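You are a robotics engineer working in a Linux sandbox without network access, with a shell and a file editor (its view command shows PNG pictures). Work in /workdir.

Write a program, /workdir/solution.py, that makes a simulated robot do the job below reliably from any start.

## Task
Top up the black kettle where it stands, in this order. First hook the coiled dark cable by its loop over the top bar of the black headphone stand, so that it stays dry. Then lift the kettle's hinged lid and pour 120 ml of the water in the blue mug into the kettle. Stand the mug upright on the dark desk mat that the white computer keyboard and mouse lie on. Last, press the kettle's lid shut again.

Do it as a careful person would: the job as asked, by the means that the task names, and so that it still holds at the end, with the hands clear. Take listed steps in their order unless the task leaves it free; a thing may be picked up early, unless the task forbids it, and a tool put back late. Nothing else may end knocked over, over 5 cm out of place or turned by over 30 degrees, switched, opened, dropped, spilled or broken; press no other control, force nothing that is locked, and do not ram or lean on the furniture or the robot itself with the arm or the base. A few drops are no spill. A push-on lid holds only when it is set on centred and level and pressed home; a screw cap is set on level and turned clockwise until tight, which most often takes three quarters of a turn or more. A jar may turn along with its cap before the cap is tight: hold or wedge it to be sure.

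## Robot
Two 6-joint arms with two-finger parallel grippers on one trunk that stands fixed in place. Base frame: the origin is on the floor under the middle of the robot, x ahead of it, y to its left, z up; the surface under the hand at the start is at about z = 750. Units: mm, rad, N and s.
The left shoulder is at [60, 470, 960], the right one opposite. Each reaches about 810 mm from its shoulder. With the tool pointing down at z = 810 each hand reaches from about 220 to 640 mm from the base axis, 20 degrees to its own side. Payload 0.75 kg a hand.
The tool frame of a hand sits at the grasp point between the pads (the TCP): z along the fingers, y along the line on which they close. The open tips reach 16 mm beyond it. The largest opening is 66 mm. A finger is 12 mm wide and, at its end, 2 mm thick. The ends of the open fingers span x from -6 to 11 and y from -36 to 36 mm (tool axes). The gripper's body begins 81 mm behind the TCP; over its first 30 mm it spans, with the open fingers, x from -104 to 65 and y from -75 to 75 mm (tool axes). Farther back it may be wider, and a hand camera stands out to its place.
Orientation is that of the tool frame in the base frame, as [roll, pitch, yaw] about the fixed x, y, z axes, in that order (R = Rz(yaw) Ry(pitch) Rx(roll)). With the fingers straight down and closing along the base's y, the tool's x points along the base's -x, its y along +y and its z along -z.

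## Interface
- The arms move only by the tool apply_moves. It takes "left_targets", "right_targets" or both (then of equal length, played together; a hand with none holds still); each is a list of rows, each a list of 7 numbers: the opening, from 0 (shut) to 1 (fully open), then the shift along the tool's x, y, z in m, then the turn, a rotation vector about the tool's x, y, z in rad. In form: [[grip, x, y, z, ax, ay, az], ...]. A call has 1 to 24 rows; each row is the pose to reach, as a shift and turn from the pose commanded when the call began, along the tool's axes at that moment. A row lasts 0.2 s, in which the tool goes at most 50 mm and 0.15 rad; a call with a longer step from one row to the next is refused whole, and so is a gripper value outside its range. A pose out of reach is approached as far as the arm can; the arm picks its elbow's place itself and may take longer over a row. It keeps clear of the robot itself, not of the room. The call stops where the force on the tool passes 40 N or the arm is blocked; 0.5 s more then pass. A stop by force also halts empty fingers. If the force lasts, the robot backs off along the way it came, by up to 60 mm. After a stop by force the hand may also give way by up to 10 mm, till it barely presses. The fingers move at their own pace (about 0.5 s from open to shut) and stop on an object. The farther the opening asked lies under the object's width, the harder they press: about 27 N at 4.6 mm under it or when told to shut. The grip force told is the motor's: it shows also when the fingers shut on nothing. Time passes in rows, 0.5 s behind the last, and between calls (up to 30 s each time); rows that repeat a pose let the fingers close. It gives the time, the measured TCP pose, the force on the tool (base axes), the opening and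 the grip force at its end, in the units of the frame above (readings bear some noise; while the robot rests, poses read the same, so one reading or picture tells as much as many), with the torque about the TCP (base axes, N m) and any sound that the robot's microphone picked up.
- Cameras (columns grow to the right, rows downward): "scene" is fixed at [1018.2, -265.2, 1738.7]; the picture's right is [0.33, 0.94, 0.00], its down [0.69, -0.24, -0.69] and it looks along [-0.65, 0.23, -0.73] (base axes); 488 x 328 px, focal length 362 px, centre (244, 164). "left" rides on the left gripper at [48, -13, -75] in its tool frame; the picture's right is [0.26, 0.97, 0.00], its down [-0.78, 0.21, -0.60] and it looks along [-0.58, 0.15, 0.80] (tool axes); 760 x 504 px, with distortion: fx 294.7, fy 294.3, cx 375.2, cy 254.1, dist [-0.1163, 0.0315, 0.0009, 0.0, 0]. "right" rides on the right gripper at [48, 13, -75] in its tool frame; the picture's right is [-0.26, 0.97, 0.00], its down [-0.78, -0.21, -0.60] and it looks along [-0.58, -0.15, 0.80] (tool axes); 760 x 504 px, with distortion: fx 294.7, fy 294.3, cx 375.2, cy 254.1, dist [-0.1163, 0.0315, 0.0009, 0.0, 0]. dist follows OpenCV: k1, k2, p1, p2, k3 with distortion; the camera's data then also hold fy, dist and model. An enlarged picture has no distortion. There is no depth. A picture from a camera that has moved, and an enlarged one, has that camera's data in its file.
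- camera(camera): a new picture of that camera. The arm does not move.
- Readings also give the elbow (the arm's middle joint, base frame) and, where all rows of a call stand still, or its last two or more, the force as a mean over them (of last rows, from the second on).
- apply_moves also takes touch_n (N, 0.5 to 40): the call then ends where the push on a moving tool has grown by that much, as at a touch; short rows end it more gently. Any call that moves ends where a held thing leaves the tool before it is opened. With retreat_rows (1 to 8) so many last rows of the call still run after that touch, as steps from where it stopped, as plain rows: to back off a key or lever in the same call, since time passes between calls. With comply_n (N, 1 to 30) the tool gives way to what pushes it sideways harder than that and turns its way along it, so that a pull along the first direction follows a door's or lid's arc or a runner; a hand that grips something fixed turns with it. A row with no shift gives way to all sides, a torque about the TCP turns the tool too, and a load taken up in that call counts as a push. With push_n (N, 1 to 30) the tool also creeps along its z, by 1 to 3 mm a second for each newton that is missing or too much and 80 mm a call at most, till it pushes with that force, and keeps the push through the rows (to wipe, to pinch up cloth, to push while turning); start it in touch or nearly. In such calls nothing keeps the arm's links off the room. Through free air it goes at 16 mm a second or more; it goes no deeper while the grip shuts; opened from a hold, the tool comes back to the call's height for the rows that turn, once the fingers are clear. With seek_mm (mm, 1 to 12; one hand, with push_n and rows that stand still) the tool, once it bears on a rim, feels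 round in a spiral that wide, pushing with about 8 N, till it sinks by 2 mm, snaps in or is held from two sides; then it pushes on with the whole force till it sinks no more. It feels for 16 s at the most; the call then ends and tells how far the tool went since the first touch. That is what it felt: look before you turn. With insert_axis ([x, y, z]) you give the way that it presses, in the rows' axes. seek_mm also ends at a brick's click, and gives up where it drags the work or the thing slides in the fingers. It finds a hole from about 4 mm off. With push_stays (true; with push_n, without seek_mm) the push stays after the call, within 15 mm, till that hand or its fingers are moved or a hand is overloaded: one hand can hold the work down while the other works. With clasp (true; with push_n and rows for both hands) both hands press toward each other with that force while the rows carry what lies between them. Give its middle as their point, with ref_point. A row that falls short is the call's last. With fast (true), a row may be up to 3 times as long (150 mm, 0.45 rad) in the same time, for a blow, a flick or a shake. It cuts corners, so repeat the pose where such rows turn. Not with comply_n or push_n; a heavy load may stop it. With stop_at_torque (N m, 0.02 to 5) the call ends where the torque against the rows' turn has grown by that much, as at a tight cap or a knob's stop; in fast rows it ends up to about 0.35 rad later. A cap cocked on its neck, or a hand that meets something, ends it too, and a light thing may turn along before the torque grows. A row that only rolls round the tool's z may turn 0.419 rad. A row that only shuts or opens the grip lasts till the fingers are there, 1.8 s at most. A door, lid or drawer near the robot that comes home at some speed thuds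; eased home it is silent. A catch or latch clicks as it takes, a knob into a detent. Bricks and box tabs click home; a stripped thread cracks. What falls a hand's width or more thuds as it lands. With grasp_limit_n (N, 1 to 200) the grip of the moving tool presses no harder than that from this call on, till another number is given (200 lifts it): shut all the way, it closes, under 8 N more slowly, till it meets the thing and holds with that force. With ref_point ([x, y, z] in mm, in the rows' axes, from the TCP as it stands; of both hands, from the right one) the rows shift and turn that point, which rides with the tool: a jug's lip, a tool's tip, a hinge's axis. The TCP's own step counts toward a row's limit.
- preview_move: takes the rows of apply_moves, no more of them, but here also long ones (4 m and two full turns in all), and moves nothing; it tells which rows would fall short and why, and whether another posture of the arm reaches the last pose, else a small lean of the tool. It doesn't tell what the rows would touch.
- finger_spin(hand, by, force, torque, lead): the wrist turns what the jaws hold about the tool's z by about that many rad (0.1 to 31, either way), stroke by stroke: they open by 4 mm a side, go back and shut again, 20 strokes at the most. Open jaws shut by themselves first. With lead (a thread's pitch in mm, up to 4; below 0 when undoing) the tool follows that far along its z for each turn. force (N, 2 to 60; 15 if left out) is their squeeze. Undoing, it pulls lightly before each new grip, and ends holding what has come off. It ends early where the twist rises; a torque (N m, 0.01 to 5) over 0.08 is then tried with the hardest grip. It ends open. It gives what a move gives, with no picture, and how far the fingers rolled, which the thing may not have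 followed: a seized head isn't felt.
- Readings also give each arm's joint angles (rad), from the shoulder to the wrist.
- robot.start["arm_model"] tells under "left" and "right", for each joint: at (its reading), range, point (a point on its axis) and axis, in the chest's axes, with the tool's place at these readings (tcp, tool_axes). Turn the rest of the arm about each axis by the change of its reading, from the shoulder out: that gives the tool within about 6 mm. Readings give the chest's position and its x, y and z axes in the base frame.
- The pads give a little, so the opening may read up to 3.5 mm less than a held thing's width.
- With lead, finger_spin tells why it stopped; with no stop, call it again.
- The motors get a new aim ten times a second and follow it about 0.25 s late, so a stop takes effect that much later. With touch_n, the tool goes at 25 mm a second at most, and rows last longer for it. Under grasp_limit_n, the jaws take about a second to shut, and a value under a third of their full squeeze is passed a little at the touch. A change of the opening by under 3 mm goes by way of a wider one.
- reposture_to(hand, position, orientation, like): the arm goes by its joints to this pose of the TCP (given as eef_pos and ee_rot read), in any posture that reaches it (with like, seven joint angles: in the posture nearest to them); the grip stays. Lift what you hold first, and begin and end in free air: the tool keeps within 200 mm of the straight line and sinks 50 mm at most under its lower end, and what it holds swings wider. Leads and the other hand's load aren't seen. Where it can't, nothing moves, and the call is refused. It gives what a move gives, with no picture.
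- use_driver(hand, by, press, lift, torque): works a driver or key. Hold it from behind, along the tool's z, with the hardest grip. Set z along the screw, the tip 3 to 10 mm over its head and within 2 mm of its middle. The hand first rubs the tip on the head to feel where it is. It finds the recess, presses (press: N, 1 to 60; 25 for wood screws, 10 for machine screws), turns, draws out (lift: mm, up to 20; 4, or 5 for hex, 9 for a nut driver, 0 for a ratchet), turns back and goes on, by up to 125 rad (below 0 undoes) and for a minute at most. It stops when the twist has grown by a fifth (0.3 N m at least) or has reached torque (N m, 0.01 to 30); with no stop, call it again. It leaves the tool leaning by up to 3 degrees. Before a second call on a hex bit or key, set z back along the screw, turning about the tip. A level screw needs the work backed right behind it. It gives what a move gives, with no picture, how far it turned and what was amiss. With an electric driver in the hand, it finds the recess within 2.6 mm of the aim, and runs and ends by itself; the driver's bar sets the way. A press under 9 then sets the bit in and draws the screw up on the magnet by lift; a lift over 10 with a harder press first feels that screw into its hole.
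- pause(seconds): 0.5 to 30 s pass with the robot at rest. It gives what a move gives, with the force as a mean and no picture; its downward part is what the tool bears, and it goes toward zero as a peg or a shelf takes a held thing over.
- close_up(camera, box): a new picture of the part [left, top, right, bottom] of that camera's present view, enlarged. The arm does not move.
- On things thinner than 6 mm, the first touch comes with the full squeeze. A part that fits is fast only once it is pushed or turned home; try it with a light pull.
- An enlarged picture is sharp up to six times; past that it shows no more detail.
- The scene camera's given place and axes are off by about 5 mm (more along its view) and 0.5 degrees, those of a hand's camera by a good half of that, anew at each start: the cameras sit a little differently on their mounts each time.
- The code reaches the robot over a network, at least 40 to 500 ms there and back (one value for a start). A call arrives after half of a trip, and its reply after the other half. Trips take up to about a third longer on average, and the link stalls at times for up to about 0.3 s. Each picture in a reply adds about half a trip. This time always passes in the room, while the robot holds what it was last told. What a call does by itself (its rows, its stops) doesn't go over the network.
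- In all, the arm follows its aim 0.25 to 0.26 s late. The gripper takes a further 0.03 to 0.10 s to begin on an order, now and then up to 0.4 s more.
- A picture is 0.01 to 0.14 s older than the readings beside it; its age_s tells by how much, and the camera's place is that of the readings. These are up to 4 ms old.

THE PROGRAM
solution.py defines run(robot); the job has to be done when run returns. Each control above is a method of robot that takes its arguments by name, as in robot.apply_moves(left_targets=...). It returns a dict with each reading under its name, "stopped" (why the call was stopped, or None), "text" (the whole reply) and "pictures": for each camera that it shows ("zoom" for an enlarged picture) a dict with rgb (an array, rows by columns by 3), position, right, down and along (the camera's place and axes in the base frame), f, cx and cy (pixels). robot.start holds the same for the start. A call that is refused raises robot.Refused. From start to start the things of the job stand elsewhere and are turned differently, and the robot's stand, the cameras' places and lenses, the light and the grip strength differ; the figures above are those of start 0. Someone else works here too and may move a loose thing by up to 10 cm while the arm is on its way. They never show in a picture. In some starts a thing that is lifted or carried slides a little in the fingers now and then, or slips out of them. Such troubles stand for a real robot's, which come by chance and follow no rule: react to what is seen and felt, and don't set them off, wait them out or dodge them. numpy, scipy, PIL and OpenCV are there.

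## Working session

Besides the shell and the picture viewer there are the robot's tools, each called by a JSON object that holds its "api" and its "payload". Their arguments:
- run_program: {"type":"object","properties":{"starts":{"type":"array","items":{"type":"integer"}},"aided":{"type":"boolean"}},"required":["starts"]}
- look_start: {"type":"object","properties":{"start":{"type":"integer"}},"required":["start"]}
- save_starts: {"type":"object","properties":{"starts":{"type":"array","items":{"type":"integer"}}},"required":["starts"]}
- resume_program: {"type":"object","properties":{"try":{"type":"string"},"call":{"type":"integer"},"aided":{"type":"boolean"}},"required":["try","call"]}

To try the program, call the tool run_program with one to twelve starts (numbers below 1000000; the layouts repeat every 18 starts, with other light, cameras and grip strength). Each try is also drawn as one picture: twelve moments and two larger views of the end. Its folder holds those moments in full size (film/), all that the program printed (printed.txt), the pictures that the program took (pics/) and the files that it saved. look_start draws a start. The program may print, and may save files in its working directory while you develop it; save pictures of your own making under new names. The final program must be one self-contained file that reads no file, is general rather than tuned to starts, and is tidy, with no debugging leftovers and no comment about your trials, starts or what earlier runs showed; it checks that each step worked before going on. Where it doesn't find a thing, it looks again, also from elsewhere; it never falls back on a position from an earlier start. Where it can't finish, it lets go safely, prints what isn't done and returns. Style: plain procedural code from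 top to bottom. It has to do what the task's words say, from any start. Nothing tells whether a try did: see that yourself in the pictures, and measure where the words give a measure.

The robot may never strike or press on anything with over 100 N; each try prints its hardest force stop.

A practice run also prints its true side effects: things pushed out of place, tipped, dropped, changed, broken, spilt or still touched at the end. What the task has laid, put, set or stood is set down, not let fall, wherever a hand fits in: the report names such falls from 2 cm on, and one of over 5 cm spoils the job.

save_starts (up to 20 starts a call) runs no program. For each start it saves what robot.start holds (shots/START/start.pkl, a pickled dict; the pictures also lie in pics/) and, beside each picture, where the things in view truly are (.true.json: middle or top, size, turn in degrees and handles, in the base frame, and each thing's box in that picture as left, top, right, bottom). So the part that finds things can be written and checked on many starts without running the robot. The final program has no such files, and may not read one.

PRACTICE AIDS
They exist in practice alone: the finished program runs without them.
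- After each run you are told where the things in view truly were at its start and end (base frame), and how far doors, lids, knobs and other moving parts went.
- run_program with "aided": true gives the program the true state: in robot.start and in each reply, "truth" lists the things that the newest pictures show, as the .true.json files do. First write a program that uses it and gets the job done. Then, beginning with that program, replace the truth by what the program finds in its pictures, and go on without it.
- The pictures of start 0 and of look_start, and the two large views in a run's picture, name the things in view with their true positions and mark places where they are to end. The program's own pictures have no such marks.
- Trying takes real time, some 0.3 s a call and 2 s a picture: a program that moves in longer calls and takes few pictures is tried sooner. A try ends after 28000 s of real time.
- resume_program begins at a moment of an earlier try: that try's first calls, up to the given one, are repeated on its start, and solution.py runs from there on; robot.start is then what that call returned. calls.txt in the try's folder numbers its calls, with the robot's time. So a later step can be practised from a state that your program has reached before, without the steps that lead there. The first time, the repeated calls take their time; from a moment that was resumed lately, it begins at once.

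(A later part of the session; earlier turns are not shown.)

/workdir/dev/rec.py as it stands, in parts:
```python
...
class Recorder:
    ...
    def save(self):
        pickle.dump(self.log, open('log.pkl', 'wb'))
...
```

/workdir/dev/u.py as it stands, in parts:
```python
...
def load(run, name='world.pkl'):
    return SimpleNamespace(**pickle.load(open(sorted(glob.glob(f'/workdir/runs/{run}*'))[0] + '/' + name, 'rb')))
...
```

{"api": "run_program", "payload": {"starts": [400,401,402,403,404,405,406,407,408,409,410,411]}}

```text
start 400: the program ran to its end; ended at 424 s after 165 calls; force stops 0; side effects: none; picture: runs/056_start400/film.png
truly, at the start (base frame, mm): coiled cable middle [263.0, -118.0, 757.0], turned -168.0 degrees; headphone stand top [314.0, -391.0, 1020.0], turned -152.0 degrees; kettle lid middle [421.0, -44.0, 949.0], turned to -0.0 degrees (shut 0.0, open 82.0); mug middle [332.0, 288.0, 797.0], turned -88.0 degrees; kettle middle [420.0, -72.0, 848.0], turned -90.0 degrees; desk mat middle [666.0, 305.0, 751.0], turned -91.0 degrees; kettle switch middle [323.0, -96.0, 772.0], turned to -0.0 degrees (shut 0.0, open 14.0); headphone stand middle [318.0, -399.0, 890.0], turned -152.0 degrees
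truly, at the end (base frame, mm): coiled cable middle [315.0, -392.0, 975.0], turned -133.0 degrees; headphone stand top [315.0, -388.0, 1020.0], turned -154.0 degrees; kettle lid middle [421.0, -44.0, 949.0], turned to -0.0 degrees (shut 0.0, open 82.0); mug middle [567.0, 307.0, 800.0], turned 127.0 degrees; kettle middle [421.0, -72.0, 848.0], turned -90.0 degrees; desk mat middle [666.0, 305.0, 751.0], turned -91.0 degrees; headphone stand middle [319.0, -396.0, 890.0], turned -154.0 degrees
truly, parts that move: kettle lid turns from 0 (shut) to 82 (open) degrees: -0 at the start, -0 to 81.8 on the way, -0 at the end; kettle switch turns from 0 (shut) to 14 (open) degrees: -0 at the start, -0 to -0 on the way, 0 at the end; right alt key slides from 0 (shut) to 2 (open) mm: -0 at the start, -0 to -0 on the way, -0 at the end; menu key slides from 0 (shut) to 2 (open) mm: -0 at the start, -0 to -0 on the way, -0 at the end; space key slides from 0 (shut) to 2 (open) mm: -0 at the start, -0 to -0 on the way, -0 at the end; right ctrl key slides from 0 (shut) to 2 (open) mm: -0 at the start, -0 to -0 on the way, -0 at the end; number pad comma key slides from 0 (shut) to 2 (open) mm: -0 at the start, -0 to -0 on the way, -0 at the end; number pad point key slides from 0 (shut) to 2 (open) mm: -0 at the start, -0 to -0 on the way, -0 at the end
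poured 121 ml
done

start 401: the program ran to its end; ended at 417 s after 157 calls; force stops 0; side effects: none; picture: runs/056_start401/film.png
truly, at the start (base frame, mm): coiled cable middle [287.0, -229.0, 757.0], turned -72.0 degrees; headphone stand top [452.0, -302.0, 1020.0], turned 178.0 degrees; kettle lid middle [412.0, 6.0, 949.0], turned to -0.0 degrees (shut 0.0, open 82.0); mug middle [374.0, 180.0, 797.0], turned -38.0 degrees; kettle middle [384.0, 8.0, 848.0], turned 177.0 degrees; desk mat middle [716.0, 355.0, 751.0], turned -91.0 degrees; kettle switch middle [364.0, 105.0, 772.0], turned to -0.0 degrees (shut 0.0, open 14.0); headphone stand middle [452.0, -311.0, 890.0], turned 178.0 degrees
truly, at the end (base frame, mm): coiled cable middle [455.0, -295.0, 977.0], turned 3.0 degrees; headphone stand top [452.0, -302.0, 1020.0], turned 178.0 degrees; kettle lid middle [411.0, 6.0, 949.0], turned to -0.0 degrees (shut 0.0, open 82.0); mug middle [634.0, 306.0, 800.0], turned 64.0 degrees; kettle middle [383.0, 8.0, 848.0], turned 177.0 degrees; desk mat middle [716.0, 355.0, 751.0], turned -91.0 degrees
truly, parts that move: kettle lid turns from 0 (shut) to 82 (open) degrees: -0 at the start, -0 to 82 on the way, -0 at the end; kettle switch turns from 0 (shut) to 14 (open) degrees: -0 at the start, -0 to -0 on the way, 0 at the end; mouse button slides from 0 (shut) to 1 (open) mm: -0 at the start, -0 to -0 on the way, -0 at the end; number pad point key slides from 0 (shut) to 2 (open) mm: -0 at the start, -0 to -0 on the way, -0 at the end; number pad comma key slides from 0 (shut) to 2 (open) mm: -0 at the start, -0 to -0 on the way, -0 at the end; number pad zero key slides from 0 (shut) to 2 (open) mm: -0 at the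 start, -0 to -0 on the way, -0 at the end; arrow right key slides from 0 (shut) to 2 (open) mm: -0 at the start, -0 to -0 on the way, -0 at the end; arrow down key slides from 0 (shut) to 2 (open) mm: -0 at the start, -0 to -0 on the way, -0 at the end
poured 117 ml
done

start 402: the program ran to its end; ended at 382 s after 162 calls; force stops 0; side effects: none; picture: runs/056_start402/film.png
truly, at the start (base frame, mm): coiled cable middle [291.0, -177.0, 757.0], turned -141.0 degrees; headphone stand top [423.0, -202.0, 1021.0], turned -90.0 degrees; kettle lid middle [372.0, 9.0, 949.0], turned to -0.0 degrees (shut 0.0, open 82.0); mug middle [343.0, 403.0, 797.0], turned 94.0 degrees; kettle middle [344.0, 4.0, 848.0], turned -169.0 degrees; desk mat middle [666.0, 405.0, 751.0], turned -91.0 degrees; kettle switch middle [302.0, 94.0, 772.0], turned to -0.0 degrees (shut 0.0, open 14.0); headphone stand middle [435.0, -201.0, 891.0], turned -90.0 degrees
truly, at the end (base frame, mm): coiled cable middle [422.0, -204.0, 978.0], turned -100.0 degrees; headphone stand top [423.0, -202.0, 1021.0], turned -90.0 degrees; kettle lid middle [372.0, 8.0, 949.0], turned to -0.0 degrees (shut 0.0, open 82.0); mug middle [594.0, 272.0, 800.0], turned 5.0 degrees; kettle middle [344.0, 4.0, 848.0], turned -169.0 degrees; desk mat middle [666.0, 405.0, 751.0], turned -91.0 degrees
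truly, parts that move: kettle lid turns from 0 (shut) to 82 (open) degrees: -0 at the start, -0 to 82 on the way, -0 at the end; kettle switch turns from 0 (shut) to 14 (open) degrees: -0 at the start, -0 to -0 on the way, 0 at the end; arrow left key slides from 0 (shut) to 2 (open) mm: -0 at the start, -0 to -0 on the way, -0 at the end; arrow down key slides from 0 (shut) to 2 (open) mm: -0 at the start, -0 to -0 on the way, -0 at the end; right ctrl key slides from 0 (shut) to 2 (open) mm: -0 at the start, -0 to -0 on the way, -0 at the end; arrow right key slides from 0 (shut) to 2 (open) mm: -0 at the start, -0 to -0 on the way, -0 at the end; menu key slides from 0 (shut) to 2 (open) mm: -0 at the start, -0 to -0 on the way, -0 at the end; number pad zero key slides from 0 (shut) to 2 (open) mm: -0 at the start, -0 to -0 on the way, -0 at the end
poured 113 ml
done

start 403: the program ran to its end; ended at 575 s after 216 calls; force stops 0; side effects: none; picture: runs/056_start403/film.png
truly, at the start (base frame, mm): coiled cable middle [337.0, -213.0, 757.0], turned -49.0 degrees; headphone stand top [473.0, -252.0, 1021.0], turned -90.0 degrees; kettle lid middle [440.0, 0.0, 949.0], turned to -0.0 degrees (shut 0.0, open 82.0); mug middle [332.0, 223.0, 797.0], turned 0.0 degrees; kettle middle [412.0, 4.0, 848.0], turned 174.0 degrees; desk mat middle [716.0, 355.0, 751.0], turned -91.0 degrees; kettle switch middle [399.0, 102.0, 772.0], turned to -0.0 degrees (shut 0.0, open 14.0); headphone stand middle [485.0, -251.0, 891.0], turned -90.0 degrees
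truly, at the end (base frame, mm): coiled cable middle [470.0, -251.0, 977.0], turned -141.0 degrees; headphone stand top [473.0, -252.0, 1021.0], turned -90.0 degrees; kettle lid middle [440.0, 2.0, 949.0], turned to -0.0 degrees (shut 0.0, open 82.0); mug middle [641.0, 242.0, 800.0], turned -35.0 degrees; kettle middle [412.0, 5.0, 848.0], turned 175.0 degrees; desk mat middle [716.0, 355.0, 751.0], turned -91.0 degrees
truly, parts that move: kettle lid turns from 0 (shut) to 82 (open) degrees: -0 at the start, -0 to 81.9 on the way, -0 at the end; kettle switch turns from 0 (shut) to 14 (open) degrees: -0 at the start, -0 to -0 on the way, 0 at the end; number pad comma key slides from 0 (shut) to 2 (open) mm: -0 at the start, -0 to -0 on the way, -0 at the end; number pad point key slides from 0 (shut) to 2 (open) mm: -0 at the start, -0 to -0 on the way, -0 at the end; number pad ok key slides from 0 (shut) to 2 (open) mm: -0 at the start, -0 to -0 on the way, -0 at the end; mouse button slides from 0 (shut) to 1 (open) mm: -0 at the start, -0 to -0 on the way, -0 at the end; number pad three key slides from 0 (shut) to 2 (open) mm: -0 at the start, -0 to -0 on the way, -0 at the end; number pad zero key slides from 0 (shut) to 2 (open) mm: -0 at the start, -0 to -0 on the way, -0 at the end
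poured 121 ml
done

start 404: the program ran to its end; ended at 372 s after 146 calls; force stops 0; side effects: none; picture: runs/056_start404/film.png
truly, at the start (base frame, mm): coiled cable middle [294.0, -203.0, 757.0], turned 74.0 degrees; headphone stand top [373.0, -392.0, 1020.0], turned 34.0 degrees; kettle lid middle [471.0, -44.0, 949.0], turned to -0.0 degrees (shut 0.0, open 82.0); mug middle [426.0, 149.0, 797.0], turned -131.0 degrees; kettle middle [470.0, -72.0, 848.0], turned -90.0 degrees; desk mat middle [716.0, 305.0, 751.0], turned -91.0 degrees; kettle switch middle [373.0, -96.0, 772.0], turned to -0.0 degrees (shut 0.0, open 14.0); headphone stand middle [368.0, -385.0, 890.0], turned 34.0 degrees
truly, at the end (base frame, mm): coiled cable middle [376.0, -411.0, 982.0], turned -122.0 degrees; headphone stand top [373.0, -392.0, 1020.0], turned 34.0 degrees; kettle lid middle [470.0, -43.0, 949.0], turned to -0.0 degrees (shut 0.0, open 82.0); mug middle [614.0, 360.0, 800.0], turned -171.0 degrees; kettle middle [469.0, -71.0, 848.0], turned -89.0 degrees; desk mat middle [716.0, 305.0, 751.0], turned -91.0 degrees; headphone stand middle [368.0, -385.0, 890.0], turned 34.0 degrees
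truly, parts that move: kettle lid turns from 0 (shut) to 82 (open) degrees: -0 at the start, -0 to 82 on the way, -0 at the end; kettle switch turns from 0 (shut) to 14 (open) degrees: -0 at the start, -0 to -0 on the way, 0 at the end; number pad comma key slides from 0 (shut) to 2 (open) mm: -0 at the start, -0 to -0 on the way, -0 at the end; mouse wheel turns from 0 (shut) to 360 (open) degrees: 0 at the start, 0 to 0 on the way, 0 at the end; number pad point key slides from 0 (shut) to 2 (open) mm: -0 at the start, -0 to -0 on the way, -0 at the end; mouse button slides from 0 (shut) to 1 (open) mm: -0 at the start, -0 to -0 on the way, -0 at the end; number pad ok key slides from 0 (shut) to 2 (open) mm: -0 at the start, -0 to -0 on the way, -0 at the end; number pad three key slides from 0 (shut) to 2 (open) mm: -0 at the start, -0 to -0 on the way, -0 at the end
poured 123 ml
done

start 405: the program ran to its end; ended at 371 s after 154 calls; force stops 0; side effects: none; picture: runs/056_start405/film.png
truly, at the start (base frame, mm): coiled cable middle [246.0, -202.0, 757.0], turned 165.0 degrees; headphone stand top [393.0, -263.0, 1020.0], turned -89.0 degrees; kettle lid middle [371.0, 38.0, 949.0], turned to -0.0 degrees (shut 0.0, open 82.0); mug middle [353.0, 355.0, 797.0], turned 29.0 degrees; kettle middle [376.0, 10.0, 848.0], turned -79.0 degrees; desk mat middle [666.0, 355.0, 751.0], turned -91.0 degrees; kettle switch middle [286.0, -32.0, 772.0], turned to -0.0 degrees (shut 0.0, open 14.0); headphone stand middle [402.0, -263.0, 890.0], turned -89.0 degrees
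truly, at the end (base frame, mm): coiled cable middle [377.0, -266.0, 977.0], turned -83.0 degrees; headphone stand top [393.0, -263.0, 1020.0], turned -89.0 degrees; kettle lid middle [371.0, 37.0, 949.0], turned to -0.0 degrees (shut 0.0, open 82.0); mug middle [583.0, 362.0, 800.0], turned 131.0 degrees; kettle middle [376.0, 10.0, 848.0], turned -79.0 degrees; desk mat middle [666.0, 355.0, 751.0], turned -91.0 degrees; headphone stand middle [402.0, -263.0, 890.0], turned -89.0 degrees
truly, parts that move: kettle lid turns from 0 (shut) to 82 (open) degrees: -0 at the start, -0 to 81.9 on the way, -0 at the end; kettle switch turns from 0 (shut) to 14 (open) degrees: -0 at the start, -0 to -0 on the way, 0 at the end; menu key slides from 0 (shut) to 2 (open) mm: -0 at the start, -0 to -0 on the way, -0 at the end; right ctrl key slides from 0 (shut) to 2 (open) mm: -0 at the start, -0 to -0 on the way, -0 at the end; right alt key slides from 0 (shut) to 2 (open) mm: -0 at the start, -0 to -0 on the way, -0 at the end; arrow left key slides from 0 (shut) to 2 (open) mm: -0 at the start, -0 to -0 on the way, -0 at the end; arrow down key slides from 0 (shut) to 2 (open) mm: -0 at the start, -0 to -0 on the way, -0 at the end; space key slides from 0 (shut) to 2 (open) mm: -0 at the start, -0 to -0 on the way, -0 at the end
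poured 117 ml
done

start 406: the program ran to its end; ended at 459 s after 168 calls; force stops 0; side effects: none; picture: runs/056_start406/film.png
truly, at the start (base frame, mm): coiled cable middle [248.0, -232.0, 757.0], turned -54.0 degrees; headphone stand top [423.0, -302.0, 1021.0], turned -90.0 degrees; kettle lid middle [349.0, -30.0, 949.0], turned to -0.0 degrees (shut 0.0, open 82.0); mug middle [302.0, 188.0, 797.0], turned 143.0 degrees; kettle middle [323.0, -20.0, 848.0], turned 159.0 degrees; desk mat middle [666.0, 305.0, 751.0], turned -91.0 degrees; headphone stand middle [435.0, -301.0, 891.0], turned -90.0 degrees
truly, at the end (base frame, mm): coiled cable middle [416.0, -298.0, 978.0], turned 92.0 degrees; headphone stand top [423.0, -302.0, 1021.0], turned -90.0 degrees; kettle lid middle [349.0, -30.0, 949.0], turned to -0.0 degrees (shut 0.0, open 82.0); mug middle [573.0, 241.0, 800.0], turned -95.0 degrees; kettle middle [323.0, -19.0, 848.0], turned 160.0 degrees; desk mat middle [666.0, 305.0, 751.0], turned -91.0 degrees; headphone stand middle [435.0, -301.0, 891.0], turned -90.0 degrees
truly, parts that move: kettle lid turns from 0 (shut) to 82 (open) degrees: -0 at the start, -0 to 82 on the way, -0 at the end; kettle switch turns from 0 (shut) to 14 (open) degrees: -0 at the start, -0 to -0 on the way, 0 at the end; right alt key slides from 0 (shut) to 2 (open) mm: -0 at the start, -0 to -0 on the way, -0 at the end; menu key slides from 0 (shut) to 2 (open) mm: -0 at the start, -0 to -0 on the way, -0 at the end; space key slides from 0 (shut) to 2 (open) mm: -0 at the start, -0 to -0 on the way, -0 at the end; right ctrl key slides from 0 (shut) to 2 (open) mm: -0 at the start, -0 to -0 on the way, -0 at the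 end; number pad comma key slides from 0 (shut) to 2 (open) mm: -0 at the start, -0 to -0 on the way, -0 at the end; number pad point key slides from 0 (shut) to 2 (open) mm: -0 at the start, -0 to -0 on the way, -0 at the end
poured 115 ml
done

start 407: the program ran to its end; ended at 436 s after 179 calls; force stops 0; side effects: none; picture: runs/056_start407/film.png
truly, at the start (base frame, mm): coiled cable middle [248.0, -399.0, 757.0], turned 78.0 degrees; headphone stand top [409.0, -454.0, 1020.0], turned 160.0 degrees; kettle lid middle [338.0, -107.0, 949.0], turned to -0.0 degrees (shut 0.0, open 82.0); mug middle [290.0, 103.0, 797.0], turned 55.0 degrees; kettle middle [322.0, -131.0, 848.0], turned -122.0 degrees; desk mat middle [666.0, 255.0, 751.0], turned -91.0 degrees; headphone stand middle [406.0, -462.0, 890.0], turned 160.0 degrees; kettle switch middle [228.0, -99.0, 772.0], turned to -0.0 degrees (shut 0.0, open 14.0)
truly, at the end (base frame, mm): coiled cable middle [416.0, -452.0, 979.0], turned -48.0 degrees; headphone stand top [409.0, -454.0, 1020.0], turned 160.0 degrees; kettle lid middle [337.0, -108.0, 949.0], turned to -0.0 degrees (shut 0.0, open 82.0); mug middle [592.0, 260.0, 800.0], turned -50.0 degrees; kettle middle [322.0, -132.0, 848.0], turned -122.0 degrees; desk mat middle [666.0, 255.0, 751.0], turned -91.0 degrees; kettle switch middle [227.0, -101.0, 772.0], turned to 0.0 degrees (shut 0.0, open 14.0)
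truly, parts that move: kettle lid turns from 0 (shut) to 82 (open) degrees: -0 at the start, -0 to 82 on the way, -0 at the end; kettle switch turns from 0 (shut) to 14 (open) degrees: -0 at the start, -0 to -0 on the way, 0 at the end; space key slides from 0 (shut) to 2 (open) mm: -0 at the start, -0 to -0 on the way, -0 at the end; right alt key slides from 0 (shut) to 2 (open) mm: -0 at the start, -0 to -0 on the way, -0 at the end; alt key slides from 0 (shut) to 2 (open) mm: -0 at the start, -0 to -0 on the way, -0 at the end; number pad zero key slides from 0 (shut) to 2 (open) mm: -0 at the start, -0 to -0 on the way, -0 at the end; arrow right key slides from 0 (shut) to 2 (open) mm: -0 at the start, -0 to -0 on the way, -0 at the end; number pad point key slides from 0 (shut) to 2 (open) mm: -0 at the start, -0 to -0 on the way, -0 at the end
poured 120 ml
done

start 408: the program ran to its end; ended at 447 s after 161 calls; force stops 0; side effects: none; picture: runs/056_start408/film.png
truly, at the start (base frame, mm): coiled cable middle [256.0, -280.0, 757.0], turned -4.0 degrees; headphone stand top [415.0, -457.0, 1020.0], turned 156.0 degrees; kettle lid middle [309.0, -57.0, 949.0], turned to -0.0 degrees (shut 0.0, open 82.0); mug middle [406.0, 187.0, 797.0], turned -160.0 degrees; kettle middle [329.0, -38.0, 848.0], turned 45.0 degrees; desk mat middle [666.0, 255.0, 751.0], turned -91.0 degrees; headphone stand middle [411.0, -465.0, 890.0], turned 156.0 degrees
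truly, at the end (base frame, mm): coiled cable middle [408.0, -453.0, 982.0], turned 172.0 degrees; headphone stand top [415.0, -457.0, 1020.0], turned 156.0 degrees; kettle lid middle [310.0, -53.0, 949.0], turned to -0.0 degrees (shut 0.0, open 82.0); mug middle [559.0, 313.0, 800.0], turned 168.0 degrees; kettle middle [329.0, -32.0, 848.0], turned 48.0 degrees; desk mat middle [666.0, 255.0, 751.0], turned -91.0 degrees
truly, parts that move: kettle lid turns from 0 (shut) to 82 (open) degrees: -0 at the start, -0 to 81.9 on the way, -0 at the end; kettle switch turns from 0 (shut) to 14 (open) degrees: -0 at the start, -0 to -0 on the way, 0 at the end; space key slides from 0 (shut) to 2 (open) mm: -0 at the start, -0 to -0 on the way, -0 at the end; number pad zero key slides from 0 (shut) to 2 (open) mm: -0 at the start, -0 to -0 on the way, -0 at the end; arrow right key slides from 0 (shut) to 2 (open) mm: -0 at the start, -0 to -0 on the way, -0 at the end; arrow down key slides from 0 (shut) to 2 (open) mm: -0 at the start, -0 to -0 on the way, -0 at the end; arrow left key slides from 0 (shut) to 2 (open) mm: -0 at the start, -0 to -0 on the way, -0 at the end; right ctrl key slides from 0 (shut) to 2 (open) mm: -0 at the start, -0 to -0 on the way, -0 at the end
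poured 117 ml
done

start 409: the program ran to its end; ended at 441 s after 158 calls; force stops 0; side effects: none; picture: runs/056_start409/film.png
truly, at the start (base frame, mm): coiled cable middle [304.0, -213.0, 757.0], turned 97.0 degrees; headphone stand top [462.0, -352.0, 1020.0], turned -90.0 degrees; kettle lid middle [355.0, 8.0, 949.0], turned to -0.0 degrees (shut 0.0, open 82.0); mug middle [308.0, 275.0, 797.0], turned 9.0 degrees; kettle middle [382.0, -2.0, 848.0], turned -20.0 degrees; desk mat middle [716.0, 355.0, 751.0], turned -91.0 degrees; kettle switch middle [372.0, -101.0, 772.0], turned to -0.0 degrees (shut 0.0, open 14.0)
truly, at the end (base frame, mm): coiled cable middle [447.0, -360.0, 982.0], turned -109.0 degrees; headphone stand top [462.0, -352.0, 1020.0], turned -90.0 degrees; kettle lid middle [356.0, 6.0, 949.0], turned to -0.0 degrees (shut 0.0, open 82.0); mug middle [615.0, 330.0, 800.0], turned 134.0 degrees; kettle middle [382.0, -4.0, 848.0], turned -21.0 degrees; desk mat middle [716.0, 355.0, 751.0], turned -91.0 degrees
truly, parts that move: kettle lid turns from 0 (shut) to 82 (open) degrees: -0 at the start, -0 to 82 on the way, -0 at the end; kettle switch turns from 0 (shut) to 14 (open) degrees: -0 at the start, -0 to -0 on the way, 0 at the end; arrow right key slides from 0 (shut) to 2 (open) mm: -0 at the start, -0 to -0 on the way, -0 at the end; arrow down key slides from 0 (shut) to 2 (open) mm: -0 at the start, -0 to -0 on the way, -0 at the end; arrow left key slides from 0 (shut) to 2 (open) mm: -0 at the start, -0 to -0 on the way, -0 at the end; arrow up key slides from 0 (shut) to 2 (open) mm: -0 at the start, -0 to -0 on the way, -0 at the end; number pad three key slides from 0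 (shut) to 2 (open) mm: -0 at the start, -0 to -0 on the way, -0 at the end; right shift key slides from 0 (shut) to 2 (open) mm: -0 at the start, -0 to -0 on the way, -0 at the end
poured 120 ml
done

start 410: the program ran to its end; ended at 383 s after 154 calls; force stops 0; side effects: none; picture: runs/056_start410/film.png
truly, at the start (base frame, mm): coiled cable middle [259.0, -167.0, 757.0], turned -48.0 degrees; headphone stand top [404.0, -349.0, 1020.0], turned -137.0 degrees; kettle lid middle [390.0, 35.0, 949.0], turned to -0.0 degrees (shut 0.0, open 82.0); mug middle [336.0, 344.0, 797.0], turned 31.0 degrees; kettle middle [362.0, 32.0, 848.0], turned -172.0 degrees; desk mat middle [666.0, 355.0, 751.0], turned -91.0 degrees; kettle switch middle [325.0, 124.0, 772.0], turned to -0.0 degrees (shut 0.0, open 14.0)
truly, at the end (base frame, mm): coiled cable middle [395.0, -344.0, 977.0], turned -139.0 degrees; headphone stand top [404.0, -349.0, 1020.0], turned -137.0 degrees; kettle lid middle [390.0, 35.0, 949.0], turned to -0.0 degrees (shut 0.0, open 82.0); mug middle [580.0, 273.0, 800.0], turned 82.0 degrees; kettle middle [362.0, 32.0, 848.0], turned -173.0 degrees; desk mat middle [666.0, 355.0, 751.0], turned -91.0 degrees; headphone stand middle [410.0, -355.0, 890.0], turned -137.0 degrees
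truly, parts that move: kettle lid turns from 0 (shut) to 82 (open) degrees: -0 at the start, -0 to 82 on the way, -0 at the end; kettle switch turns from 0 (shut) to 14 (open) degrees: -0 at the start, -0 to -0 on the way, 0 at the end; menu key slides from 0 (shut) to 2 (open) mm: -0 at the start, -0 to -0 on the way, -0 at the end; right ctrl key slides from 0 (shut) to 2 (open) mm: -0 at the start, -0 to -0 on the way, -0 at the end; right alt key slides from 0 (shut) to 2 (open) mm: -0 at the start, -0 to -0 on the way, -0 at the end; arrow left key slides from 0 (shut) to 2 (open) mm: -0 at the start, -0 to -0 on the way, -0 at the end; arrow down key slides from 0 (shut) to 2 (open) mm: -0 at the start, -0 to -0 on the way, -0 at the end; arrow right key slides from 0 (shut) to 2 (open) mm: -0 at the start, -0 to -0 on the way, -0 at the end
poured 116 ml
done

start 411: the program ran to its end; ended at 380 s after 149 calls; force stops 0; side effects: none; picture: runs/056_start411/film.png
truly, at the start (base frame, mm): coiled cable middle [265.0, -53.0, 757.0], turned -128.0 degrees; headphone stand top [370.0, -277.0, 1020.0], turned 37.0 degrees; kettle lid middle [421.0, 7.0, 949.0], turned to -0.0 degrees (shut 0.0, open 82.0); mug middle [356.0, 237.0, 797.0], turned -107.0 degrees; kettle middle [420.0, -21.0, 848.0], turned -90.0 degrees; desk mat middle [666.0, 355.0, 751.0], turned -91.0 degrees; headphone stand middle [365.0, -270.0, 890.0], turned 37.0 degrees; kettle switch middle [323.0, -45.0, 772.0], turned to -0.0 degrees (shut 0.0, open 14.0)
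truly, at the end (base frame, mm): coiled cable middle [370.0, -291.0, 983.0], turned -143.0 degrees; headphone stand top [370.0, -277.0, 1020.0], turned 37.0 degrees; kettle lid middle [415.0, 4.0, 949.0], turned to -0.0 degrees (shut 0.0, open 82.0); mug middle [561.0, 241.0, 800.0], turned 139.0 degrees; kettle middle [417.0, -24.0, 848.0], turned -86.0 degrees; desk mat middle [666.0, 355.0, 751.0], turned -91.0 degrees; headphone stand middle [365.0, -270.0, 890.0], turned 37.0 degrees
truly, parts that move: kettle lid turns from 0 (shut) to 82 (open) degrees: -0 at the start, -0 to 82 on the way, -0 at the end; kettle switch turns from 0 (shut) to 14 (open) degrees: -0 at the start, -0 to -0 on the way, 0 at the end; menu key slides from 0 (shut) to 2 (open) mm: -0 at the start, -0 to -0 on the way, -0 at the end; right ctrl key slides from 0 (shut) to 2 (open) mm: -0 at the start, -0 to -0 on the way, -0 at the end; right alt key slides from 0 (shut) to 2 (open) mm: -0 at the start, -0 to -0 on the way, -0 at the end; arrow left key slides from 0 (shut) to 2 (open) mm: -0 at the start, -0 to -0 on the way, -0 at the end; arrow down key slides from 0 (shut) to 2 (open) mm: -0 at the start, -0 to -0 on the way, -0 at the end; arrow right key slides from 0 (shut) to 2 (open) mm: -0 at the start, -0 to -0 on the way, -0 at the end
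poured 119 ml
done
```

```bash
cd /workdir; cmp solution.py dev/sol_056.py && echo same; wc -l solution.py; ls runs | tail -15
```

```text
same
2066 solution.py
055_start331
055_start334
055_start93
056_start400
056_start401
056_start402
056_start403
056_start404
056_start405
056_start406
056_start407
056_start408
056_start409
056_start410
056_start411
```

{"api": "run_program", "payload": {"starts": [412,413,414,415,416,417]}}

```text
start 412: the program ran to its end; ended at 358 s after 165 calls; force stops 0; side effects: none; picture: runs/057_start412/film.png
truly, at the start (base frame, mm): coiled cable middle [241.0, -180.0, 757.0], turned -76.0 degrees; headphone stand top [423.0, -252.0, 1021.0], turned -90.0 degrees; kettle lid middle [362.0, 71.0, 949.0], turned to -0.0 degrees (shut 0.0, open 82.0); mug middle [385.0, 340.0, 797.0], turned -28.0 degrees; kettle middle [334.0, 65.0, 848.0], turned -167.0 degrees; desk mat middle [666.0, 355.0, 751.0], turned -91.0 degrees; kettle switch middle [289.0, 153.0, 772.0], turned to -0.0 degrees (shut 0.0, open 14.0); headphone stand middle [435.0, -251.0, 891.0], turned -90.0 degrees
truly, at the end (base frame, mm): coiled cable middle [420.0, -257.0, 978.0], turned -87.0 degrees; headphone stand top [423.0, -252.0, 1021.0], turned -90.0 degrees; kettle lid middle [361.0, 71.0, 949.0], turned to -0.0 degrees (shut 0.0, open 82.0); mug middle [580.0, 266.0, 800.0], turned 83.0 degrees; kettle middle [334.0, 65.0, 848.0], turned -167.0 degrees; desk mat middle [666.0, 355.0, 751.0], turned -91.0 degrees; kettle switch middle [289.0, 154.0, 772.0], turned to 0.0 degrees (shut 0.0, open 14.0)
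truly, parts that move: kettle lid turns from 0 (shut) to 82 (open) degrees: -0 at the start, -0 to 82 on the way, -0 at the end; kettle switch turns from 0 (shut) to 14 (open) degrees: -0 at the start, -0 to -0 on the way, 0 at the end; menu key slides from 0 (shut) to 2 (open) mm: -0 at the start, -0 to -0 on the way, -0 at the end; right ctrl key slides from 0 (shut) to 2 (open) mm: -0 at the start, -0 to -0 on the way, -0 at the end; right alt key slides from 0 (shut) to 2 (open) mm: -0 at the start, -0 to -0 on the way, -0 at the end; arrow left key slides from 0 (shut) to 2 (open) mm: -0 at the start, -0 to -0 on the way, -0 at the end; arrow down key slides from 0 (shut) to 2 (open) mm: -0 at the start, -0 to -0 on the way, -0 at the end; space key slides from 0 (shut) to 2 (open) mm: -0 at the start, -0 to -0 on the way, -0 at the end
poured 115 ml
done

start 413: the program ran to its end; ended at 420 s after 178 calls; force stops 0; side effects: none; picture: runs/057_start413/film.png
truly, at the start (base frame, mm): coiled cable middle [302.0, -253.0, 757.0], turned 167.0 degrees; headphone stand top [428.0, -384.0, 1020.0], turned 170.0 degrees; kettle lid middle [353.0, -51.0, 949.0], turned to -0.0 degrees (shut 0.0, open 82.0); mug middle [375.0, 329.0, 797.0], turned 71.0 degrees; kettle middle [345.0, -24.0, 848.0], turned 106.0 degrees; desk mat middle [666.0, 305.0, 751.0], turned -91.0 degrees; headphone stand middle [427.0, -393.0, 890.0], turned 170.0 degrees; kettle switch middle [432.0, 26.0, 772.0], turned to -0.0 degrees (shut 0.0, open 14.0)
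truly, at the end (base frame, mm): coiled cable middle [437.0, -377.0, 981.0], turned -29.0 degrees; headphone stand top [428.0, -384.0, 1020.0], turned 170.0 degrees; kettle lid middle [352.0, -51.0, 949.0], turned to -0.0 degrees (shut 0.0, open 82.0); mug middle [574.0, -53.0, 800.0], turned 30.0 degrees; kettle middle [345.0, -23.0, 848.0], turned 106.0 degrees; desk mat middle [666.0, 305.0, 751.0], turned -91.0 degrees; headphone stand middle [427.0, -393.0, 890.0], turned 170.0 degrees
truly, parts that move: kettle lid turns from 0 (shut) to 82 (open) degrees: -0 at the start, -0 to 81.8 on the way, -0 at the end; kettle switch turns from 0 (shut) to 14 (open) degrees: -0 at the start, -0 to -0 on the way, 0 at the end; right alt key slides from 0 (shut) to 2 (open) mm: -0 at the start, -0 to -0 on the way, -0 at the end; menu key slides from 0 (shut) to 2 (open) mm: -0 at the start, -0 to -0 on the way, -0 at the end; space key slides from 0 (shut) to 2 (open) mm: -0 at the start, -0 to -0 on the way, -0 at the end; right ctrl key slides from 0 (shut) to 2 (open) mm: -0 at the start, -0 to -0 on the way, -0 at the end; arrow left key slides from 0 (shut) to 2 (open) mm: -0 at the start, -0 to -0 on the way, -0 at the end; arrow down key slides from 0 (shut) to 2 (open) mm: -0 at the start, -0 to -0 on the way, -0 at the end
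poured 120 ml
done

start 414: the program ran to its end; ended at 593 s after 204 calls; force stops 0; side effects: none; picture: runs/057_start414/film.png
truly, at the start (base frame, mm): coiled cable middle [379.0, -242.0, 757.0], turned -179.0 degrees; headphone stand top [398.0, -406.0, 1020.0], turned -55.0 degrees; kettle lid middle [433.0, -68.0, 949.0], turned to -0.0 degrees (shut 0.0, open 82.0); mug middle [370.0, 230.0, 797.0], turned -116.0 degrees; kettle middle [426.0, -41.0, 848.0], turned 105.0 degrees; desk mat middle [716.0, 305.0, 751.0], turned -91.0 degrees; headphone stand middle [405.0, -401.0, 890.0], turned -55.0 degrees
truly, at the end (base frame, mm): coiled cable middle [386.0, -410.0, 977.0], turned 141.0 degrees; headphone stand top [398.0, -406.0, 1020.0], turned -55.0 degrees; kettle lid middle [432.0, -68.0, 949.0], turned to -0.0 degrees (shut 0.0, open 82.0); mug middle [624.0, 243.0, 800.0], turned -103.0 degrees; kettle middle [426.0, -40.0, 848.0], turned 104.0 degrees; desk mat middle [716.0, 305.0, 751.0], turned -91.0 degrees; headphone stand middle [405.0, -401.0, 890.0], turned -55.0 degrees
truly, parts that move: kettle lid turns from 0 (shut) to 82 (open) degrees: -0 at the start, -0 to 82 on the way, -0 at the end; kettle switch turns from 0 (shut) to 14 (open) degrees: -0 at the start, -0 to -0 on the way, 0 at the end; number pad comma key slides from 0 (shut) to 2 (open) mm: -0 at the start, -0 to -0 on the way, -0 at the end; mouse button slides from 0 (shut) to 1 (open) mm: -0 at the start, -0 to -0 on the way, -0 at the end; number pad point key slides from 0 (shut) to 2 (open) mm: -0 at the start, -0 to -0 on the way, -0 at the end; arrow down key slides from 0 (shut) to 2 (open) mm: -0 at the start, -0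 to -0 on the way, -0 at the end; arrow right key slides from 0 (shut) to 2 (open) mm: -0 at the start, -0 to -0 on the way, -0 at the end; arrow left key slides from 0 (shut) to 2 (open) mm: -0 at the start, -0 to -0 on the way, -0 at the end
poured 122 ml
done

start 415: the program ran to its end; ended at 368 s after 158 calls; force stops 0; side effects: none; picture: runs/057_start415/film.png
truly, at the start (base frame, mm): coiled cable middle [267.0, -280.0, 757.0], turned -126.0 degrees; headphone stand top [432.0, -458.0, 1020.0], turned -176.0 degrees; kettle lid middle [421.0, -93.0, 949.0], turned to -0.0 degrees (shut 0.0, open 82.0); mug middle [399.0, 215.0, 797.0], turned 38.0 degrees; kettle middle [420.0, -121.0, 848.0], turned -90.0 degrees; desk mat middle [666.0, 255.0, 751.0], turned -91.0 degrees; kettle switch middle [323.0, -145.0, 772.0], turned to -0.0 degrees (shut 0.0, open 14.0); headphone stand middle [433.0, -467.0, 890.0], turned -176.0 degrees
truly, at the end (base frame, mm): coiled cable middle [441.0, -457.0, 983.0], turned 4.0 degrees; headphone stand top [432.0, -458.0, 1020.0], turned -176.0 degrees; kettle lid middle [419.0, -93.0, 949.0], turned to -0.0 degrees (shut 0.0, open 82.0); mug middle [560.0, 215.0, 800.0], turned 166.0 degrees; kettle middle [419.0, -121.0, 848.0], turned -89.0 degrees; desk mat middle [666.0, 255.0, 751.0], turned -91.0 degrees
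truly, parts that move: kettle lid turns from 0 (shut) to 82 (open) degrees: -0 at the start, -0 to 81.9 on the way, -0 at the end; kettle switch turns from 0 (shut) to 14 (open) degrees: -0 at the start, -0 to -0 on the way, 0 at the end; space key slides from 0 (shut) to 2 (open) mm: -0 at the start, -0 to -0 on the way, -0 at the end; right alt key slides from 0 (shut) to 2 (open) mm: -0 at the start, -0 to -0 on the way, -0 at the end; number pad comma key slides from 0 (shut) to 2 (open) mm: -0 at the start, -0 to -0 on the way, -0 at the end; mouse wheel turns from 0 (shut) to 360 (open) degrees: 0 at the start, 0 to 0 on the way, 0 at the end; number pad point key slides from 0 (shut) to 2 (open) mm: -0 at the start, -0 to -0 on the way, -0 at the end; mouse button slides from 0 (shut) to 1 (open) mm: -0 at the start, -0 to -0 on the way, -0 at the end
poured 124 ml
done

start 416: the program ran to its end; ended at 446 s after 167 calls; force stops 1, the hardest at 40 N; side effects: none; picture: runs/057_start416/film.png
truly, at the start (base frame, mm): coiled cable middle [328.0, -363.0, 757.0], turned 87.0 degrees; headphone stand top [476.0, -439.0, 1020.0], turned -171.0 degrees; kettle lid middle [367.0, -39.0, 949.0], turned to -0.0 degrees (shut 0.0, open 82.0); mug middle [364.0, 172.0, 797.0], turned 88.0 degrees; kettle middle [379.0, -64.0, 848.0], turned -64.0 degrees; desk mat middle [716.0, 255.0, 751.0], turned -91.0 degrees; kettle switch middle [303.0, -129.0, 772.0], turned to -0.0 degrees (shut 0.0, open 14.0)
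truly, at the end (base frame, mm): coiled cable middle [477.0, -427.0, 977.0], turned 1.0 degrees; headphone stand top [476.0, -439.0, 1020.0], turned -171.0 degrees; kettle lid middle [366.0, -39.0, 949.0], turned to -0.0 degrees (shut 0.0, open 82.0); mug middle [610.0, 304.0, 800.0], turned 166.0 degrees; kettle middle [379.0, -64.0, 848.0], turned -63.0 degrees; desk mat middle [716.0, 255.0, 751.0], turned -91.0 degrees; kettle switch middle [303.0, -129.0, 772.0], turned to 0.0 degrees (shut 0.0, open 14.0)
truly, parts that move: kettle lid turns from 0 (shut) to 82 (open) degrees: -0 at the start, -0 to 81.9 on the way, -0 at the end; kettle switch turns from 0 (shut) to 14 (open) degrees: -0 at the start, -0 to -0 on the way, 0 at the end; arrow down key slides from 0 (shut) to 2 (open) mm: -0 at the start, -0 to -0 on the way, -0 at the end; arrow left key slides from 0 (shut) to 2 (open) mm: -0 at the start, -0 to -0 on the way, -0 at the end; arrow right key slides from 0 (shut) to 2 (open) mm: -0 at the start, -0 to -0 on the way, -0 at the end; right ctrl key slides from 0 (shut) to 2 (open) mm: -0 at the start, -0 to -0 on the way, -0 at the end; number pad zero key slides from 0 (shut) to 2 (open) mm: -0 at the start, -0 to -0 on the way, -0 at the end; menu key slides from 0 (shut) to 2 (open) mm: -0 at the start, -0 to -0 on the way, -0 at the end
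poured 120 ml
done

start 417: the program ran to its end; ended at 366 s after 157 calls; force stops 0; side effects: none; picture: runs/057_start417/film.png
truly, at the start (base frame, mm): coiled cable middle [382.0, -229.0, 757.0], turned 4.0 degrees; headphone stand top [468.0, -373.0, 1020.0], turned -177.0 degrees; kettle lid middle [384.0, -22.0, 949.0], turned to -0.0 degrees (shut 0.0, open 82.0); mug middle [439.0, 202.0, 797.0], turned 62.0 degrees; kettle middle [412.0, -23.0, 848.0], turned -2.0 degrees; desk mat middle [716.0, 305.0, 751.0], turned -91.0 degrees; kettle switch middle [433.0, -120.0, 772.0], turned to -0.0 degrees (shut 0.0, open 14.0); headphone stand middle [468.0, -382.0, 890.0], turned -177.0 degrees
truly, at the end (base frame, mm): coiled cable middle [471.0, -368.0, 977.0], turned 13.0 degrees; headphone stand top [468.0, -373.0, 1020.0], turned -177.0 degrees; kettle lid middle [384.0, -23.0, 949.0], turned to -0.0 degrees (shut 0.0, open 82.0); mug middle [610.0, 297.0, 800.0], turned -179.0 degrees; kettle middle [412.0, -24.0, 848.0], turned -2.0 degrees; desk mat middle [716.0, 305.0, 751.0], turned -91.0 degrees
truly, parts that move: kettle lid turns from 0 (shut) to 82 (open) degrees: -0 at the start, -0 to 81.8 on the way, -0 at the end; kettle switch turns from 0 (shut) to 14 (open) degrees: -0 at the start, -0 to -0 on the way, 0 at the end; number pad comma key slides from 0 (shut) to 2 (open) mm: -0 at the start, -0 to -0 on the way, -0 at the end; number pad point key slides from 0 (shut) to 2 (open) mm: -0 at the start, -0 to -0 on the way, -0 at the end; number pad ok key slides from 0 (shut) to 2 (open) mm: -0 at the start, -0 to -0 on the way, -0 at the end; mouse button slides from 0 (shut) to 1 (open) mm: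 -0 at the start, -0 to -0 on the way, -0 at the end; number pad zero key slides from 0 (shut) to 2 (open) mm: -0 at the start, -0 to -0 on the way, -0 at the end; number pad three key slides from 0 (shut) to 2 (open) mm: -0 at the start, -0 to -0 on the way, -0 at the end
poured 120 ml
done
```

View /workdir/runs/057_start413/film.png

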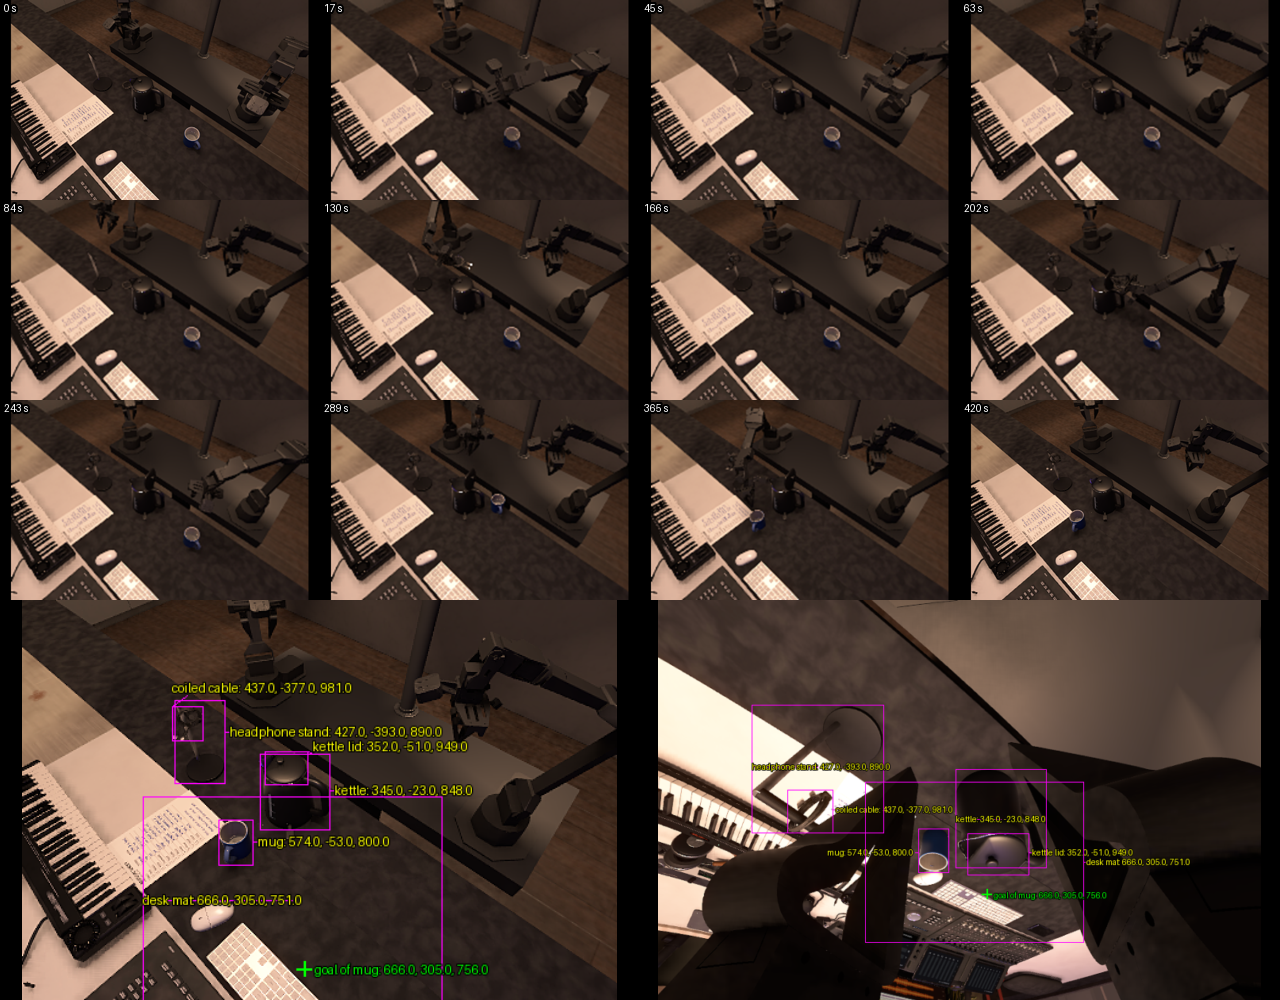

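```bash
cd /workdir; ls shots | head -30; f=$(ls shots/17/pics/*scene*.true.json 2>/dev/null | head -1); echo $f; python3 -c "
import json,sys
d=json.load(open('$f'))
items=d if isinstance(d,list) else d.get('things',d)
for t in (items if isinstance(items,list) else items.items()):
    s=json.dumps(t)
    if 'mat' in s or 'mug' in s or 'keyboard' in s or 'mouse' in s: print(s[:400])
"; ls runs/057_start413 runs/057_start413/film; cat runs/057_start413/printed.txt
```

```text
0
1
10
11
12
13
14
15
16
17
2
3
4
5
6
7
8
9
shots/17/pics/000_scene.true.json
{"name": "mug", "centre": [375.0, 329.0, 797.0], "size": [116.0, 78.0, 95.0], "yaw": 71.0, "tilt": 0, "foot_top_z": [750.0, 845.0], "handles": [[392.0, 380.0, 805.0]], "box": [333, 179, 376, 220]}
{"name": "desk mat", "centre": [666.0, 305.0, 751.0], "size": [1200.0, 326.0, 3.0], "yaw": -91.0, "tilt": 0, "foot_top_z": [750.0, 753.0], "box": [139, 224, 488, 328]}
runs/057_start413:
calls.txt
film
film.png
pics
printed.txt
solution.py

runs/057_start413/film:
00_0s.png
01_17s.png
02_45s.png
03_63s.png
04_84s.png
05_130s.png
06_166s.png
07_202s.png
08_243s.png
09_289s.png
10_365s.png
11_420s.png
poured 120 ml
done
```

```bash
cd /workdir; python3 - <<'E'
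from PIL import Image, ImageDraw
import glob
ds=sorted(glob.glob('runs/05[67]_start*'))
tiles=[]
for d in ds:
    f=sorted(glob.glob(d+'/film/*.png'))[-1]
    im=Image.open(f).convert('RGB')
    w,h=im.size
    im=im.crop((int(w*.15),0,int(w*.85),h)).resize((330,317))
    im=im.point(lambda v:int(255*(v/255)**0.6))
    ImageDraw.Draw(im).text((3,3),d[-3:],fill=(255,255,0))
    tiles.append(im)
M=Image.new('RGB',(330*6,317*3))
for i,t in enumerate(tiles): M.paste(t,((i%6)*330,(i//6)*317))
M.save('pics/ends_056_057.png'); print(len(tiles),w,h)
E
grep -n -i "stop" runs/057_start416/calls.txt | cut -c1-260 | head -20; for d in runs/05[67]_start*; do cmp -s $d/solution.py solution.py || echo differs $d; echo -n "${d: -3}: "; tr '\n' ' ' < $d/printed.txt; echo; done
```

```text
18 640 400
400: poured 121 ml done 
401: poured 117 ml done 
402: poured 113 ml done 
403: poured 121 ml done 
404: poured 123 ml done 
405: poured 117 ml done 
406: poured 115 ml done 
407: poured 120 ml done 
408: poured 117 ml done 
409: poured 120 ml done 
410: poured 116 ml done 
411: poured 119 ml done 
412: poured 115 ml done 
413: poured 120 ml done 
414: poured 122 ml done 
415: poured 124 ml done 
416: poured 120 ml done 
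417: poured 120 ml done 
```

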